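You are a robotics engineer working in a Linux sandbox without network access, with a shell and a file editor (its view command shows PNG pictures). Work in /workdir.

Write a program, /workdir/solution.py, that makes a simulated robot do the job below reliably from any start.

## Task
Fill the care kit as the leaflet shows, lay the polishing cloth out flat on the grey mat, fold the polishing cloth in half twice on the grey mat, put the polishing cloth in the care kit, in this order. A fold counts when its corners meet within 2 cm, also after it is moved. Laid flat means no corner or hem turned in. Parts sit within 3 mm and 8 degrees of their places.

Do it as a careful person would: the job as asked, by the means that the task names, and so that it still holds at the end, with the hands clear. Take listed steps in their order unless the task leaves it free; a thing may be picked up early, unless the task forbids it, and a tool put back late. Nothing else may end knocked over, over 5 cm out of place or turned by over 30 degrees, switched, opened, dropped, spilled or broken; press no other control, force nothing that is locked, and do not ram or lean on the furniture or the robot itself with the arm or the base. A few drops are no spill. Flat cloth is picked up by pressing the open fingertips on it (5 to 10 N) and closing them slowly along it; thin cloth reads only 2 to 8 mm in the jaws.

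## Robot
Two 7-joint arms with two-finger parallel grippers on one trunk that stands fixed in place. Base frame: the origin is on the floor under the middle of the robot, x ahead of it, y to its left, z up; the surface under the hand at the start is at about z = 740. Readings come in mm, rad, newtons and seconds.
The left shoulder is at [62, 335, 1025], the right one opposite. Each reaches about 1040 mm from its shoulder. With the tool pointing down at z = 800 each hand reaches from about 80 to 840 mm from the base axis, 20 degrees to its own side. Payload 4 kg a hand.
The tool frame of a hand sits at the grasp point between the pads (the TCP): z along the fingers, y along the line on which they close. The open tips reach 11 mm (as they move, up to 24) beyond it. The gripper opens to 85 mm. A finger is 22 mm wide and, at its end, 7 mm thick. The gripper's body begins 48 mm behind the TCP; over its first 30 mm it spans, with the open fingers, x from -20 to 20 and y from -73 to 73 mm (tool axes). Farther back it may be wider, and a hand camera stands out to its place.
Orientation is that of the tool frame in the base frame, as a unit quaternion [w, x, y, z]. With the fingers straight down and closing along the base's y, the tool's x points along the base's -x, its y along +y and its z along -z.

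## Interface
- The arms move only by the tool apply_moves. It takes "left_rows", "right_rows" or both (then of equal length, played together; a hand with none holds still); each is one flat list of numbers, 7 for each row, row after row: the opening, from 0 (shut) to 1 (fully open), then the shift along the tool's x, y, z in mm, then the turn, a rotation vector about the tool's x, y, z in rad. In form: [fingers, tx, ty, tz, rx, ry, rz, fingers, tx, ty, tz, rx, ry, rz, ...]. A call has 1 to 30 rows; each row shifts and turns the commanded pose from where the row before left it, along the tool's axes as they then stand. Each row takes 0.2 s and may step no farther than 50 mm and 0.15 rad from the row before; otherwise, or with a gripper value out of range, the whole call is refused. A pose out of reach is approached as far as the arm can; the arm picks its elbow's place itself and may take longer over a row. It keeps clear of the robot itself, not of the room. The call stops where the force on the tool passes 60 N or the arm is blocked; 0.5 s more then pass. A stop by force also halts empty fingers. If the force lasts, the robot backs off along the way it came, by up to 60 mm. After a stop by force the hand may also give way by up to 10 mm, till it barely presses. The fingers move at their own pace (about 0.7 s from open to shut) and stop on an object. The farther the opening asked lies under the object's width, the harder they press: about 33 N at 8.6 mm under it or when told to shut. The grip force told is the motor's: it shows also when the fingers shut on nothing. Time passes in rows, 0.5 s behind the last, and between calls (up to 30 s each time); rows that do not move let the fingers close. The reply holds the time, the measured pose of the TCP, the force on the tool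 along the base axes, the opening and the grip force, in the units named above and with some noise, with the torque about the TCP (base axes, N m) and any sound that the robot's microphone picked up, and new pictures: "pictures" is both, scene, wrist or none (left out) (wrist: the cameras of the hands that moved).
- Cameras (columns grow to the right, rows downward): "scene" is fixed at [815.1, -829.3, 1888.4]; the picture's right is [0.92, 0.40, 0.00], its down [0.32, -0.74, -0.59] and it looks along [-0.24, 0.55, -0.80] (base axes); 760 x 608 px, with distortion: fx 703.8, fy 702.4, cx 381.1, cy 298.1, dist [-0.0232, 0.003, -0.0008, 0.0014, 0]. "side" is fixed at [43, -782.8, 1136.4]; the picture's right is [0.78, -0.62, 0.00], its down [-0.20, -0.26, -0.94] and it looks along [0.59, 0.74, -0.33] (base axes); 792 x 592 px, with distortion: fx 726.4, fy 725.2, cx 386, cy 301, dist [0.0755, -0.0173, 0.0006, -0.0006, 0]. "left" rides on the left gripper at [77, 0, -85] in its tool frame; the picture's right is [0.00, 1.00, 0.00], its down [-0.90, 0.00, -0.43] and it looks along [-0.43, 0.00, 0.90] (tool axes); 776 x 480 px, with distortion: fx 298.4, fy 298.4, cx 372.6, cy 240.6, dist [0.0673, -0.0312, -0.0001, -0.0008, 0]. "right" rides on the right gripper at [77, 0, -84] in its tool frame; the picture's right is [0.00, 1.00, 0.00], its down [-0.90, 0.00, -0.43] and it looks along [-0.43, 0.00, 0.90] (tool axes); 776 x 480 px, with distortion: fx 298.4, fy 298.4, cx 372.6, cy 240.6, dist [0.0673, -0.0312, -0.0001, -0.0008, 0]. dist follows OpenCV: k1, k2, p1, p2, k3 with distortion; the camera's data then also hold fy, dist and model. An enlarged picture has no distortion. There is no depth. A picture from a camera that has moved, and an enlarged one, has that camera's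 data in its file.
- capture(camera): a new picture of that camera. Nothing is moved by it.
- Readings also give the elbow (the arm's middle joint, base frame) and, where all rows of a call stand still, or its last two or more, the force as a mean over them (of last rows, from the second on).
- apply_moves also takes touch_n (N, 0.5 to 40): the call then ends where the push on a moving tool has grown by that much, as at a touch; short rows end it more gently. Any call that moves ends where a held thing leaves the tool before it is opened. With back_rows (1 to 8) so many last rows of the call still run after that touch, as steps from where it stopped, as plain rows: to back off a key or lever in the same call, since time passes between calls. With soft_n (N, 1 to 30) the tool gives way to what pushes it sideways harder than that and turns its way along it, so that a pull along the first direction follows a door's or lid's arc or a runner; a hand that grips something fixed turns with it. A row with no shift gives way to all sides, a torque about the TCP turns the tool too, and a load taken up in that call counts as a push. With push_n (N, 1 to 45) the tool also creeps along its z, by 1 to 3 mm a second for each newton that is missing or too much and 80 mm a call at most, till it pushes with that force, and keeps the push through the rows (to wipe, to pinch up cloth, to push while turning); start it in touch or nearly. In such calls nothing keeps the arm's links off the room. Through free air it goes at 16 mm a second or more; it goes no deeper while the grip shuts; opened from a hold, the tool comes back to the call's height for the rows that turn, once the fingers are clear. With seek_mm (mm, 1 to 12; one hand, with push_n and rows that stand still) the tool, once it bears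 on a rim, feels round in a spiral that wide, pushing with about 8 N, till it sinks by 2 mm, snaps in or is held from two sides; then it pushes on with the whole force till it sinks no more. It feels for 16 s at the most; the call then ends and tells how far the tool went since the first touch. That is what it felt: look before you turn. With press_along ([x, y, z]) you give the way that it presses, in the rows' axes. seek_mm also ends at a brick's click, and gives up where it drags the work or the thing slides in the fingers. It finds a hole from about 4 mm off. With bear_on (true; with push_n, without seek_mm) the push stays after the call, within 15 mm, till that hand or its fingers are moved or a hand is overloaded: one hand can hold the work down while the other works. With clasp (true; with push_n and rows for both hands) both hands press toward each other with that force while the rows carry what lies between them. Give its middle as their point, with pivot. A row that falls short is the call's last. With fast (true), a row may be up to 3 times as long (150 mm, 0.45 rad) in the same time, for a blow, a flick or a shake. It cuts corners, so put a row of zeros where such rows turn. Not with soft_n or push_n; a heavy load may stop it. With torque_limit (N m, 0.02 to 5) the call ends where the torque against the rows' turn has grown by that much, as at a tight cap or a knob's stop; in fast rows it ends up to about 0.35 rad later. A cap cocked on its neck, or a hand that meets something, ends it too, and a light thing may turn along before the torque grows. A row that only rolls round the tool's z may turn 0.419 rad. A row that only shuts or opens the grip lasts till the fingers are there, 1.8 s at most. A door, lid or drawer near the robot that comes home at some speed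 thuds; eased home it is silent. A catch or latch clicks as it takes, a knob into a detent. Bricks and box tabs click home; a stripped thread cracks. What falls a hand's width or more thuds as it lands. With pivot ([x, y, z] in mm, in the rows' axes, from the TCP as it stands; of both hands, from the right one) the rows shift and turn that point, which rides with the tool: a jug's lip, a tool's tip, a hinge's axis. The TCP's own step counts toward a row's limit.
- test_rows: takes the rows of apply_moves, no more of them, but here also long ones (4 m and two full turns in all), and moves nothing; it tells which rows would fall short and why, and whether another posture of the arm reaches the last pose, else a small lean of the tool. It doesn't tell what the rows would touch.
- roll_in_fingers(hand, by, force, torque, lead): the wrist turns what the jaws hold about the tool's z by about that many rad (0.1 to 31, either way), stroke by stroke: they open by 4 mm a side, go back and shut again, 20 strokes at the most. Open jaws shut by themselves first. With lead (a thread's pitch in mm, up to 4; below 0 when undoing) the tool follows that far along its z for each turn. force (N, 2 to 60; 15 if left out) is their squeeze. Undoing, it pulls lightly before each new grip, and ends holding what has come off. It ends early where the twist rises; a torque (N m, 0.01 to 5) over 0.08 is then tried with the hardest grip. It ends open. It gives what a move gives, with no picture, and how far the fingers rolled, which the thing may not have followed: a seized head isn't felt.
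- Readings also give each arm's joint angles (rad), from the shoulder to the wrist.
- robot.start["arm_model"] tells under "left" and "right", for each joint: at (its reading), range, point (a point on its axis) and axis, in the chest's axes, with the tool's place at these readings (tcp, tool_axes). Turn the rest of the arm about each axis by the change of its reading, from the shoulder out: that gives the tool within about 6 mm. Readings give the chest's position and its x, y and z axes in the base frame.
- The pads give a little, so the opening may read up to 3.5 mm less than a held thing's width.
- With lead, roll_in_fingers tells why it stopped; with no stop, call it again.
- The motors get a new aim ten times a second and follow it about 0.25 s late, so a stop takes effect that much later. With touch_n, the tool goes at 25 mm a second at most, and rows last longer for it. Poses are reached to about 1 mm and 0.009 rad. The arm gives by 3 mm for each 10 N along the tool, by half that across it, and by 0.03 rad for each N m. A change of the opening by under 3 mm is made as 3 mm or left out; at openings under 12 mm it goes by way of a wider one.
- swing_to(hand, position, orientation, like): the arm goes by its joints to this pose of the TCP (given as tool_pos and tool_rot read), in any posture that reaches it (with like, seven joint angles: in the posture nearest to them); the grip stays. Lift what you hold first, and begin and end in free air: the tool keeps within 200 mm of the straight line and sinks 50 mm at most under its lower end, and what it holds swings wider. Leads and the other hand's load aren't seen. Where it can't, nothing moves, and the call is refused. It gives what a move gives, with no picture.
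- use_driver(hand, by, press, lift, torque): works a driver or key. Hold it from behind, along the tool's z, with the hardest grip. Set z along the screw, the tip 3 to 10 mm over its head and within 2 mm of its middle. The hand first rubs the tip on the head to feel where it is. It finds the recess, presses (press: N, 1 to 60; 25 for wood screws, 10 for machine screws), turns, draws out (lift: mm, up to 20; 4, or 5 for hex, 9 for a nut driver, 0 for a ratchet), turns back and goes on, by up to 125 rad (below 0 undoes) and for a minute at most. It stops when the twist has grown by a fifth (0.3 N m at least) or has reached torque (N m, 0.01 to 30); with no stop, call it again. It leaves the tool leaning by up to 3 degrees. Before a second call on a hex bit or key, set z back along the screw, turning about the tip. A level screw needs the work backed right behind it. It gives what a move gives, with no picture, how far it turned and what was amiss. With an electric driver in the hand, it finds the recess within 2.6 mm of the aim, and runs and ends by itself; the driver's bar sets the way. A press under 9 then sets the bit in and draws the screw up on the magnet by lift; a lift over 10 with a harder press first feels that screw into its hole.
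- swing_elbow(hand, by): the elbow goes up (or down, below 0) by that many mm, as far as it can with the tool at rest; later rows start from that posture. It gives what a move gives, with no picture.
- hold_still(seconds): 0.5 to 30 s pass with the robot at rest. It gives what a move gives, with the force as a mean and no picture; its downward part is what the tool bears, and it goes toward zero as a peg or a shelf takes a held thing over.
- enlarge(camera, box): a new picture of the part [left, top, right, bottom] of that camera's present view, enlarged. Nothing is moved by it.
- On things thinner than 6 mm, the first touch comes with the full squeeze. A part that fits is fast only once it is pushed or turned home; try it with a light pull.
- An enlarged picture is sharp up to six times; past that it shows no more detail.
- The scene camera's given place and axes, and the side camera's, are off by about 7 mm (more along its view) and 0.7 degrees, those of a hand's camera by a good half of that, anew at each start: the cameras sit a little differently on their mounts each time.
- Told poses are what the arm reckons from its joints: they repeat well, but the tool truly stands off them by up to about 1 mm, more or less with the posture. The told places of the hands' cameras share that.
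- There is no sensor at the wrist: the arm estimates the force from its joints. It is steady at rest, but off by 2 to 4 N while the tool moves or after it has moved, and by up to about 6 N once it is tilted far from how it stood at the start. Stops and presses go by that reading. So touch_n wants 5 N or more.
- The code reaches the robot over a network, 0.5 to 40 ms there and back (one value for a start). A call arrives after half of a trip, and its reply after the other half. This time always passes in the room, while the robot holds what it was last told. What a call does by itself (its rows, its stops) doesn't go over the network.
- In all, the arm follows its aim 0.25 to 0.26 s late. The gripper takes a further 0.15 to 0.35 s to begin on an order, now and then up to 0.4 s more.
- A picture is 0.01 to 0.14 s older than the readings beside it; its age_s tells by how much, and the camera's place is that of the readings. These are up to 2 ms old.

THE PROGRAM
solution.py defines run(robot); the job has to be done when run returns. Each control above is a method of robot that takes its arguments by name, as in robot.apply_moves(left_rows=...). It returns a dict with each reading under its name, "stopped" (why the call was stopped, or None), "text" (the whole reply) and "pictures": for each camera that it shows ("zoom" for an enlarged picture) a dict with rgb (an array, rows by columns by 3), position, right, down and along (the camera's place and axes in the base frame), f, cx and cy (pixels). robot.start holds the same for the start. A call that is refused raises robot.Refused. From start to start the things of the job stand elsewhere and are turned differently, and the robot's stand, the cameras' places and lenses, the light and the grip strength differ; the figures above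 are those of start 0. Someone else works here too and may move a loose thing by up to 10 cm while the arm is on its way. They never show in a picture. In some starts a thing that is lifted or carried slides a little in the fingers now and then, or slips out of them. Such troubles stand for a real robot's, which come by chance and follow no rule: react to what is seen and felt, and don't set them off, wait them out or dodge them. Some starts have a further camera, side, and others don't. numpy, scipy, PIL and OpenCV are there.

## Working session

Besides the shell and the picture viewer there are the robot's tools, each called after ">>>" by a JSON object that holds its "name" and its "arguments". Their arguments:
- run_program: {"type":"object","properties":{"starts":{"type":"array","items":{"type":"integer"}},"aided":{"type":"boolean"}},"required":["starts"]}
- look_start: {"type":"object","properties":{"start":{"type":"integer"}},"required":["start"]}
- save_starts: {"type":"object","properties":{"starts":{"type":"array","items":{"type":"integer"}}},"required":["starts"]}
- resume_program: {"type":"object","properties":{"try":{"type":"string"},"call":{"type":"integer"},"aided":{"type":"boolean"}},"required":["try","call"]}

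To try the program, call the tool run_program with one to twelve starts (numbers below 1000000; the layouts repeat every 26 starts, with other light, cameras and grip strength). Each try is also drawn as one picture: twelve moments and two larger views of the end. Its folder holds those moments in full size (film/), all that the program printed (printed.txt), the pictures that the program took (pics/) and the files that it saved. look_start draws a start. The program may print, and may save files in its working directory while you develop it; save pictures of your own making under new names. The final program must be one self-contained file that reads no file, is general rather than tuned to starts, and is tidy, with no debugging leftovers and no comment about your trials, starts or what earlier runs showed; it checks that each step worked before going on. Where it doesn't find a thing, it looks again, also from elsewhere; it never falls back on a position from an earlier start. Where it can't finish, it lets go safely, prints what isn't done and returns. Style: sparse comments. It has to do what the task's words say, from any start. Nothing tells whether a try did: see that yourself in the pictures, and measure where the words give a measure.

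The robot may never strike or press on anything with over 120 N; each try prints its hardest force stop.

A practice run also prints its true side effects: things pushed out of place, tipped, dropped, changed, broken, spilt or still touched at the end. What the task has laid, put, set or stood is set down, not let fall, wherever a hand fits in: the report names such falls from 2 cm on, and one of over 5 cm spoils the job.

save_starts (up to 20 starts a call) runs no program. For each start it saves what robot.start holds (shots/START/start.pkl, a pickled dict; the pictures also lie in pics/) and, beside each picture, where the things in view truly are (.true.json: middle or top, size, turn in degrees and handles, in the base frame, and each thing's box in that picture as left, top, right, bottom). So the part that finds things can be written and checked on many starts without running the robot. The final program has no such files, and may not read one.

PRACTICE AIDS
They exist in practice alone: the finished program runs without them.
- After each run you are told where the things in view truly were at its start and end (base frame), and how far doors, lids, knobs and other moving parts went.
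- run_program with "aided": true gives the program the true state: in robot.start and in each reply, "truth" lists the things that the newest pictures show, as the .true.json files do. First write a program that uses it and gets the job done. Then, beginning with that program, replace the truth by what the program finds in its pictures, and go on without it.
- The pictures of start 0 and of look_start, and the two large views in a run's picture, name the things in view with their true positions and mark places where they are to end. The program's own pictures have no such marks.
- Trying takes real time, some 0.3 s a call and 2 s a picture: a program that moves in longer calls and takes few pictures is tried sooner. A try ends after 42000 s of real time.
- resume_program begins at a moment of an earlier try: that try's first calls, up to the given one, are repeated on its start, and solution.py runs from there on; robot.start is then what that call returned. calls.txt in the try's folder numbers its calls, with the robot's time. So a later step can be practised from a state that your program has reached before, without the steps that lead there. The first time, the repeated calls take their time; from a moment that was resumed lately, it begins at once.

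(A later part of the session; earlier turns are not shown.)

```bash
cd /workdir; for s in 390 391 392 393 397 404 409 395; do echo == $s; cut -c1-210 runs/052_start$s/log.txt | tail -n +3 | grep -v "pinch\|^\[.*stroke\|half\|hung\|flatten" ; done
```

```text
== 390
  [6] see A=0.417 L=[342, 58, 296, 147] tips=[85, 121, 82, 86, 98] T [[506, -50], [457, -130], [724, -157], [728, 84]] open=0.44 top=772 max=345
  [8] see A=0.481 L=[343, 59, 286, 168] tips=[117, 85, 85, 96, 59] T [[506, -52], [465, -124], [734, -178], [725, 105]] open=0.52 top=770 max=346
    slant 0 {'left': 61.45210690170332, 'right': 86.17556051018597} l=85.2/0 r=85.2/0 [[506, -52, 741], [465, -124, 749], [734, -178, 741], [725, 105, 742]]
[8] t=39.5 spread
  [17] see A=0.916 L=[277, 290, 289, 294] tips=[88, 103, 89, 98] T [[467, 85], [461, -211], [754, -204], [749, 92]] open=0.96 top=749 max=418
[17] t=62.8 tug
  [19] see A=0.948 L=[295, 296, 297, 290] tips=[89, 101, 91, 86] T [[447, 90], [453, -212], [753, -202], [747, 91]] open=1.0 top=747 max=423
[19] t=69.1 tug
  [21] see A=0.951 L=[295, 295, 296, 294] tips=[87, 101, 93, 88] T [[447, 90], [454, -212], [754, -204], [747, 92]] open=1.0 top=745 max=425
   reached 1 True
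[21] t=76.2 fold_once
  [28] see A=0.483 L=[300, 148, 304, 140] tips=[85, 105, 91, 91] T [[467, -121], [470, -117], [753, -13], [749, -20]] open=0.51 top=751 max=306
   reached 2 True
[28] t=112.8 fold_twice
    bare 0.00 l=7.2/15 r=5.2/5 [[508, -106, 741], [507, -103, 744], [749, -22, 744], [749, -20, 741]]
    beneath 0.00 l=6.8/14 r=4.5/3 [[525, -101, 789], [523, -99, 792], [749, -22, 744], [749, -20, 741]]
    tail [670. -53.   2.] l=2.8/25 r=4.0/3 [[525, -84, 853], [524, -82, 856], [681, -58, 744], [681, -55, 741]]
    ironed l=85.2/0 r=85.2/1 [[697, -54, 740], [687, -54, 740], [681, -63, 745], [680, -59, 741]]
  [39] see A=0.238 L=[146, 147, 133, 142] tips=[115, 115, 89, 110] T [[695, -57], [686, -57], [680, -65], [680, -60]] open=0.25 top=770 max=17
   reached 3 True
[39] t=154.0 stow
    hang l=3.2/25 r=4.0/25 [[646, -62, 792], [643, -61, 800], [638, -72, 807], [633, -68, 809]]
  [50] see A=0.242 L=[135, 149, 137, 148] tips=[98, 105, 127, 103] T [[614, -463], [606, -461], [596, -473], [592, -470]] open=0.25 top=767 max=23
   reached 4 True
DONE 185.1 [[614.0, -463.0, 752.0], [606.0, -461.0, 750.0], [596.0, -473.0, 750.0], [592.0, -470.0, 746.0]]
== 391
  [6] see A=0.419 L=[346, 57, 301, 141] tips=[120, 83, 90, 95, 85] T [[600, 24], [531, -37], [783, -134], [853, 94]] open=0.44 top=772 max=348
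  [8] see A=0.478 L=[345, 59, 290, 168] tips=[118, 85, 85, 96, 85] T [[600, 22], [541, -30], [786, -157], [856, 113]] open=0.51 top=769 max=346
    slant 0 {'left': 60.00941192548048, 'right': 86.74720063741515} l=85.1/0 r=85.1/0 [[600, 22, 741], [541, -30, 747], [786, -157, 741], [856, 113, 742]]
[8] t=39.2 spread
  [17] see A=0.921 L=[280, 292, 292, 295] tips=[86, 86, 90, 95] T [[566, 135], [559, -162], [852, -156], [847, 139]] open=0.96 top=751 max=417
[17] t=61.7 tug
  [19] see A=0.950 L=[296, 296, 298, 294] tips=[88, 85, 91, 83] T [[548, 138], [553, -164], [852, -155], [847, 139]] open=0.99 top=748 max=422
   reached 1 True
[19] t=67.8 fold_once
  [26] see A=0.488 L=[301, 147, 302, 144] tips=[85, 93, 92, 91] T [[568, -109], [570, -106], [851, 0], [849, -4]] open=0.51 top=751 max=303
   reached 2 True
[26] t=105.0 fold_twice
    bare 0.00 l=4.8/8 r=2.9/42 [[611, -94, 741], [610, -91, 744], [850, -1, 748], [849, -4, 741]]
    beneath 0.00 l=4.8/7 r=2.9/42 [[625, -90, 789], [624, -88, 792], [850, -1, 748], [849, -4, 741]]
    tail [668. -61.   2.] l=4.8/7 r=2.9/43 [[524, -88, 853], [524, -85, 856], [676, -66, 748], [675, -68, 741]]
    ironed l=85.1/0 r=85.1/1 [[701, -64, 742], [689, -61, 740], [676, -71, 745], [675, -71, 741]]
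  [36] see A=0.254 L=[144, 149, 146, 148] tips=[118, 89, 92, 116] T [[699, -65], [688, -62], [676, -71], [675, -71]] open=0.26 top=764 max=25
   reached 3 True
[36] t=137.3 stow
    hang l=6.7/14 r=6.7/18 [[652, -69, 780], [644, -67, 785], [644, -75, 793], [632, -73, 788]]
  [47] see A=0.249 L=[137, 148, 143, 148] tips=[113, 105, 114, 120] T [[729, -406], [722, -404], [712, -414], [714, -412]] open=0.26 top=769 max=19
   reached 4 True
DONE 168.7 [[729.0, -406.0, 755.0], [722.0, -404.0, 749.0], [712.0, -414.0, 751.0], [714.0, -412.0, 746.0]]
== 392
  [6] see A=0.417 L=[150, 343, 56, 293] tips=[75, 120, 83, 86, 98] T [[545, 4], [524, -85], [785, -22], [710, 206]] open=0.44 top=772 max=345
  [8] see A=0.480 L=[165, 344, 57, 288] tips=[73, 116, 86, 117, 120, 85, 101] T [[546, 3], [529, -76], [802, -38], [700, 224]] open=0.51 top=769 max=345
    slant 0 {'left': 64.14618376982325, 'right': 86.94864496749418} l=84.7/0 r=84.7/0 [[546, 3, 741], [529, -76, 747], [802, -38, 741], [700, 224, 742]]
[8] t=39.8 spread
  [18] see A=0.928 L=[277, 290, 296, 293] tips=[85, 89, 92, 97] T [[531, 145], [506, -149], [801, -167], [809, 127]] open=0.96 top=753 max=413
[18] t=63.6 tug
  [20] see A=0.951 L=[296, 297, 297, 291] tips=[85, 91, 88, 89] T [[511, 150], [502, -151], [801, -161], [808, 129]] open=0.99 top=747 max=425
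   reached 1 True
[20] t=69.9 fold_once
  [27] see A=0.492 L=[300, 149, 301, 148] tips=[89, 94, 90, 93] T [[518, -109], [518, -106], [802, -4], [796, -2]] open=0.51 top=752 max=303
   reached 2 True
[27] t=98.2 fold_twice
    bare 0.00 l=2.0/26 r=4.1/3 [[559, -95, 743], [557, -91, 744], [800, -9, 743], [796, -2, 741]]
    beneath 0.00 l=2.0/26 r=2.7/25 [[575, -90, 791], [573, -86, 792], [800, -9, 743], [796, -2, 741]]
    tail [667. -64.   1.] l=2.0/26 r=2.7/26 [[525, -87, 855], [524, -82, 856], [679, -70, 743], [677, -62, 741]]
    ironed l=85.3/0 r=85.3/0 [[691, -68, 740], [681, -66, 742], [681, -75, 741], [678, -65, 740]]
  [38] see A=0.236 L=[142, 148, 135, 142] tips=[110, 114, 95, 113] T [[688, -71], [680, -68], [681, -76], [678, -66]] open=0.24 top=767 max=11
   reached 3 True
[38] t=137.3 stow
    hang l=7.1/13 r=4.1/26 [[638, -75, 789], [635, -71, 794], [625, -77, 792], [621, -65, 787]]
  [49] see A=0.237 L=[133, 149, 137, 146] tips=[97, 115, 95, 117] T [[663, -418], [658, -413], [656, -422], [660, -408]] open=0.25 top=771 max=15
   reached 4 True
DONE 168.5 [[663.0, -418.0, 750.0], [658.0, -413.0, 748.0], [656.0, -422.0, 748.0], [660.0, -408.0, 746.0]]
== 393
  [6] see A=0.424 L=[344, 59, 300, 143] tips=[86, 121, 83, 88, 97] T [[582, 40], [531, -36], [797, -73], [809, 169]] open=0.44 top=771 max=345
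  [8] see A=0.484 L=[344, 58, 290, 168] tips=[72, 118, 88, 89, 94] T [[582, 38], [538, -29], [805, -93], [806, 189]] open=0.51 top=768 max=345
    slant 0 {'left': 60.87743131657349, 'right': 86.0680917995816} l=85.0/0 r=85.0/0 [[582, 38, 741], [538, -29, 747], [805, -93, 741], [806, 189, 742]]
[8] t=39.7 spread
  [17] see A=0.927 L=[282, 292, 295, 295] tips=[88, 98, 88, 97] T [[566, 138], [556, -160], [851, -155], [848, 140]] open=0.96 top=750 max=419
[17] t=63.8 tug
  [19] see A=0.953 L=[298, 298, 298, 294] tips=[87, 99, 90, 85] T [[549, 141], [552, -161], [851, -154], [849, 139]] open=0.99 top=746 max=422
   reached 1 True
[19] t=70.0 fold_once
  [26] see A=0.490 L=[302, 147, 303, 144] tips=[89, 99, 92, 86] T [[568, -109], [570, -107], [852, 1], [850, -5]] open=0.51 top=752 max=305
   reached 2 True
[26] t=105.0 fold_twice
    bare 0.00 l=3.9/13 r=3.9/10 [[610, -94, 743], [609, -92, 745], [848, -7, 746], [849, -5, 741]]
    beneath 0.00 l=3.5/12 r=3.1/7 [[626, -89, 790], [625, -87, 792], [848, -7, 746], [849, -5, 741]]
    tail [665. -72.  -3.] l=3.5/12 r=3.1/6 [[525, -88, 854], [525, -85, 857], [674, -75, 746], [675, -73, 741]]
    ironed l=85.0/0 r=85.0/0 [[695, -78, 741], [691, -74, 740], [674, -83, 746], [676, -78, 740]]
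  [36] see A=0.247 L=[144, 150, 140, 143] tips=[110, 97, 95, 108] T [[693, -80], [691, -74], [674, -83], [676, -78]] open=0.26 top=765 max=19
   reached 3 True
[36] t=138.6 stow
    hang l=3.1/12 r=3.1/40 [[656, -87, 791], [650, -83, 794], [630, -92, 803], [632, -73, 779]]
  [47] see A=0.248 L=[142, 148, 137, 147] tips=[106, 105, 102, 107] T [[722, -409], [720, -405], [705, -416], [724, -399]] open=0.26 top=768 max=25
   reached 4 True
DONE 168.1 [[722.0, -409.0, 755.0], [720.0, -405.0, 750.0], [705.0, -416.0, 749.0], [724.0, -399.0, 746.0]]
== 397
  [6] see A=0.417 L=[339, 56, 296, 143] tips=[117, 83, 84, 97, 94] T [[426, -30], [374, -103], [635, -151], [660, 88]] open=0.44 top=772 max=344
  [8] see A=0.482 L=[342, 58, 289, 166] tips=[115, 84, 88, 97, 88] T [[426, -32], [381, -96], [642, -172], [660, 108]] open=0.52 top=770 max=346
    slant 0 {'left': 62.22218830943093, 'right': 86.45444960152079} l=85.3/0 r=85.3/0 [[426, -32, 741], [381, -96, 745], [642, -172, 741], [660, 108, 743]]
[8] t=38.9 spread
  [18] see A=0.932 L=[286, 290, 291, 293] tips=[85, 95, 90, 98] T [[415, 83], [407, -212], [703, -213], [705, 84]] open=0.98 top=746 max=420
[18] t=63.6 tug
  [20] see A=0.948 L=[296, 296, 296, 292] tips=[84, 93, 91, 92] T [[403, 87], [401, -214], [702, -211], [702, 83]] open=0.99 top=747 max=423
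   reached 1 True
[20] t=70.3 fold_once
  [26] see A=0.485 L=[300, 146, 299, 146] tips=[90, 95, 92, 90] T [[405, -101], [404, -99], [701, -42], [698, -44]] open=0.51 top=752 max=302
   reached 2 True
[26] t=94.6 fold_twice
    bare 0.00 l=3.6/6 r=3.6/7 [[447, -90, 742], [446, -89, 743], [694, -49, 744], [694, -49, 741]]
    beneath 0.00 l=3.6/6 r=4.0/7 [[463, -89, 790], [462, -88, 790], [694, -49, 744], [694, -49, 741]]
    tail [611. -76.  -1.] l=3.6/5 r=4.0/7 [[474, -83, 854], [473, -82, 855], [622, -84, 744], [622, -83, 741]]
    ironed l=85.3/0 r=85.3/1 [[645, -82, 756], [643, -80, 740], [623, -90, 742], [621, -87, 741]]
  [37] see A=0.245 L=[156, 145, 127, 142] tips=[108, 99, 92, 117] T [[639, -81], [643, -81], [622, -90], [621, -87]] open=0.26 top=771 max=23
   reached 3 True
[37] t=134.0 stow
    hang l=6.8/18 r=2.5/44 [[610, -88, 797], [604, -77, 779], [597, -78, 786], [590, -77, 785]]
  [48] see A=0.250 L=[150, 149, 128, 147] tips=[115, 110, 93, 113] T [[564, -461], [578, -449], [567, -454], [565, -452]] open=0.26 top=771 max=18
   reached 4 True
DONE 164.2 [[564.0, -461.0, 760.0], [578.0, -449.0, 748.0], [567.0, -454.0, 748.0], [565.0, -452.0, 746.0]]
== 404
  [6] see A=0.417 L=[337, 59, 289, 152] tips=[90, 115, 84, 84, 96] T [[471, 107], [433, 33], [697, 27], [673, 272]] open=0.44 top=770 max=339
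  [8] see A=0.482 L=[341, 60, 280, 172] tips=[86, 115, 89, 89, 97] T [[471, 106], [436, 37], [709, 8], [666, 291]] open=0.51 top=769 max=343
    slant 0 {'left': 58.033355872426945, 'right': 84.75053608796837} l=85.1/0 r=85.1/0 [[471, 106, 741], [436, 37, 746], [709, 8, 742], [666, 291, 742]]
[8] t=34.7 spread
  [18] see A=0.937 L=[287, 291, 295, 289] tips=[84, 94, 95, 97] T [[418, 240], [404, -55], [702, -56], [708, 233]] open=0.97 top=749 max=419
[18] t=60.0 tug
  [20] see A=0.952 L=[292, 289, 296, 295] tips=[85, 93, 91, 97] T [[421, 243], [405, -49], [703, -60], [716, 236]] open=0.98 top=746 max=422
[20] t=67.1 tug
  [22] see A=0.956 L=[295, 296, 296, 296] tips=[87, 92, 91, 92] T [[417, 247], [405, -52], [703, -60], [714, 236]] open=0.99 top=746 max=422
   reached 1 True
[22] t=73.5 fold_once
  [28] see A=0.489 L=[300, 146, 301, 148] tips=[92, 93, 92, 88] T [[408, -73], [404, -72], [700, -16], [699, -16]] open=0.51 top=753 max=301
   reached 2 True
[28] t=97.0 fold_twice
    bare 0.00 l=2.0/41 r=2.4/42 [[448, -66, 742], [446, -62, 745], [694, -26, 744], [699, -15, 741]]
    beneath 0.00 l=2.0/42 r=2.4/42 [[464, -64, 789], [462, -60, 793], [694, -26, 744], [699, -15, 741]]
    tail [616. -54.   3.] l=2.0/42 r=2.4/42 [[474, -86, 853], [474, -81, 857], [622, -60, 744], [626, -49, 741]]
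    ironed l=85.1/0 r=85.1/1 [[642, -57, 741], [639, -56, 740], [622, -68, 745], [626, -55, 740]]
  [39] see A=0.251 L=[149, 153, 146, 138] tips=[101, 97, 96, 104] T [[640, -58], [639, -56], [622, -68], [626, -55]] open=0.26 top=760 max=21
   reached 3 True
[39] t=137.4 stow
    hang l=6.4/16 r=3.3/42 [[585, -64, 784], [582, -63, 782], [575, -77, 797], [568, -65, 789]]
  [50] see A=0.244 L=[139, 147, 137, 144] tips=[115, 118, 102, 109, 99] T [[574, -307], [575, -306], [555, -320], [563, -305]] open=0.26 top=771 max=24
   reached 4 True
DONE 166.9 [[574.0, -307.0, 757.0], [575.0, -306.0, 750.0], [555.0, -320.0, 749.0], [563.0, -305.0, 746.0]]
== 409
  [6] see A=0.417 L=[342, 55, 295, 154] tips=[73, 117, 81, 100, 86, 99] T [[565, 168], [521, 91], [788, 74], [782, 315]] open=0.44 top=770 max=344
  [8] see A=0.481 L=[342, 56, 289, 168] tips=[77, 114, 87, 122, 115, 86, 98] T [[565, 166], [527, 99], [796, 54], [779, 335]] open=0.52 top=767 max=345
    slant 0 {'left': 65.20660951461308, 'right': 86.10728818384432} l=85.1/0 r=85.1/0 [[565, 166, 741], [527, 99, 744], [796, 54, 741], [779, 335, 742]]
[8] t=36.4 spread
  [18] see A=0.903 L=[270, 293, 294, 289] tips=[87, 91, 92, 96] T [[533, 253], [508, -42], [803, -55], [805, 236]] open=0.94 top=760 max=410
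[18] t=61.8 tug
  [20] see A=0.949 L=[293, 289, 299, 295] tips=[85, 88, 89, 97] T [[534, 256], [508, -36], [806, -59], [828, 236]] open=0.99 top=746 max=420
[20] t=69.6 tug
  [22] see A=0.953 L=[295, 297, 299, 293] tips=[86, 91, 88, 91] T [[531, 260], [507, -39], [806, -59], [826, 235]] open=0.99 top=746 max=421
   reached 1 True
[22] t=75.6 fold_once
  [28] see A=0.491 L=[301, 149, 303, 145] tips=[91, 91, 92, 97] T [[520, -92], [520, -91], [803, 14], [799, 12]] open=0.51 top=752 max=302
   reached 2 True
[28] t=95.9 fold_twice
    bare 0.00 l=4.0/3 r=5.0/4 [[562, -78, 741], [560, -75, 743], [800, 6, 747], [799, 12, 741]]
    beneath 0.00 l=1.3/29 r=2.6/30 [[577, -74, 789], [575, -71, 790], [800, 6, 747], [799, 12, 741]]
    tail [665. -65.   2.] l=1.3/29 r=2.6/29 [[524, -87, 852], [524, -83, 854], [674, -72, 747], [674, -66, 741]]
    ironed l=85.1/0 r=85.1/0 [[688, -65, 740], [681, -63, 741], [678, -76, 745], [677, -68, 741]]
  [38] see A=0.237 L=[149, 149, 132, 140] tips=[103, 122, 91, 110] T [[688, -68], [681, -65], [677, -77], [677, -69]] open=0.25 top=770 max=14
   reached 3 True
[38] t=127.9 stow
    hang l=3.3/29 r=5.0/4 [[658, -70, 797], [652, -71, 802], [649, -78, 799], [638, -57, 775]]
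  [49] see A=0.247 L=[136, 150, 137, 157] tips=[100, 99, 97, 104] T [[664, -313], [657, -309], [658, -312], [677, -291]] open=0.25 top=765 max=28
   reached 4 True
DONE 159.0 [[664.0, -313.0, 752.0], [657.0, -309.0, 749.0], [658.0, -312.0, 749.0], [677.0, -291.0, 746.0]]
== 395
  [6] see A=0.426 L=[344, 59, 299, 144] tips=[119, 83, 86, 98, 85] T [[484, 49], [439, -30], [709, -43], [699, 198]] open=0.44 top=771 max=346
  [8] see A=0.490 L=[343, 59, 292, 165] tips=[84, 117, 87, 90, 99] T [[484, 47], [446, -21], [717, -63], [695, 219]] open=0.52 top=768 max=346
    slant 0 {'left': 62.19797535254115, 'right': 86.12208379639827} l=85.1/0 r=85.1/0 [[484, 47, 741], [446, -21, 745], [717, -63, 741], [695, 219, 742]]
[8] t=38.2 spread
   MISHAP Slipped('forced')
[13] t=51.9 put_down
  [16] see A=0.267 L=[90, 261, 60, 251] tips=[115, 93, 95, 114] T [[510, 170], [478, -91], [550, -103], [560, 150]] open=0.28 top=771 max=276
   reached 1 False
  [18] see A=0.307 L=[95, 249, 94, 273] tips=[112, 111, 122, 92, 98, 125] T [[510, 170], [477, -91], [570, -111], [571, 164]] open=0.32 top=769 max=287
    slant 0 {'left': 86.08445652742807, 'right': 56.449568230864145} l=85.1/0 r=85.1/0 [[510, 170, 741], [477, -91, 742], [570, -111, 741], [571, 164, 743]]
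[18] t=62.1 spread
  [28] see A=0.937 L=[281, 291, 294, 292] tips=[88, 97, 93, 100] T [[464, 184], [459, -113], [756, -101], [747, 193]] open=0.97 top=751 max=420
[28] t=84.4 tug
  [30] see A=0.957 L=[296, 297, 296, 292] tips=[89, 98, 94, 90] T [[449, 187], [458, -114], [756, -101], [747, 192]] open=0.99 top=748 max=421
   reached 1 True
[30] t=90.6 fold_once
  [36] see A=0.489 L=[300, 147, 299, 147] tips=[92, 90, 97, 89] T [[469, -108], [468, -106], [751, -3], [749, -3]] open=0.52 top=752 max=301
   reached 2 True
[36] t=118.3 fold_twice
    bare 0.00 l=3.1/4 r=2.8/40 [[511, -92, 743], [509, -90, 743], [744, -10, 744], [744, -8, 741]]
    beneath 0.00 l=2.0/41 r=2.8/41 [[525, -88, 790], [523, -86, 790], [744, -10, 744], [744, -8, 741]]
    tail [658. -54.   4.] l=2.0/40 r=2.8/41 [[524, -85, 855], [523, -82, 855], [669, -58, 744], [669, -56, 741]]
    ironed l=85.1/0 r=85.1/1 [[684, -42, 740], [675, -47, 740], [669, -63, 743], [669, -59, 741]]
  [47] see A=0.251 L=[136, 149, 130, 156] tips=[106, 122, 108, 125, 115] T [[680, -46], [675, -48], [669, -64], [669, -59]] open=0.27 top=761 max=21
   reached 3 True
[47] t=159.0 stow
    hang l=5.3/6 r=4.8/11 [[617, -57, 781], [616, -57, 782], [610, -73, 786], [603, -69, 787]]
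  [58] see A=0.252 L=[147, 150, 131, 149] tips=[104, 116, 102, 123, 101] T [[625, -349], [623, -349], [617, -365], [616, -358]] open=0.26 top=766 max=18
   reached 4 True
DONE 191.0 [[625.0, -349.0, 751.0], [623.0, -349.0, 749.0], [617.0, -365.0, 748.0], [616.0, -358.0, 746.0]]
```

```bash
cd /workdir; python dev/tv.py 4 1.0 110 052_390:39 052_391:36 052_392:38 052_393:36 052_390:50 052_391:47 052_392:49 052_393:47 052_397:37 052_404:39 052_409:38 052_395:47 052_397:48 052_404:50 052_409:49 052_395:58; grep -h "pinch 56" runs/052_start{390,391,392,393,397,404,409,395}/log.txt
```

```text
   pinch 56 l=5.2/4 r=6.0/8
   pinch 56 l=7.0/13 r=6.7/19
   pinch 56 l=7.1/13 r=4.4/26
   pinch 56 l=3.1/12 r=3.1/40
   pinch 56 l=7.2/19 r=6.1/16
   pinch 56 l=6.8/19 r=3.3/42
   pinch 56 l=3.3/28 r=5.0/5
   pinch 56 l=5.3/8 r=4.8/11
```

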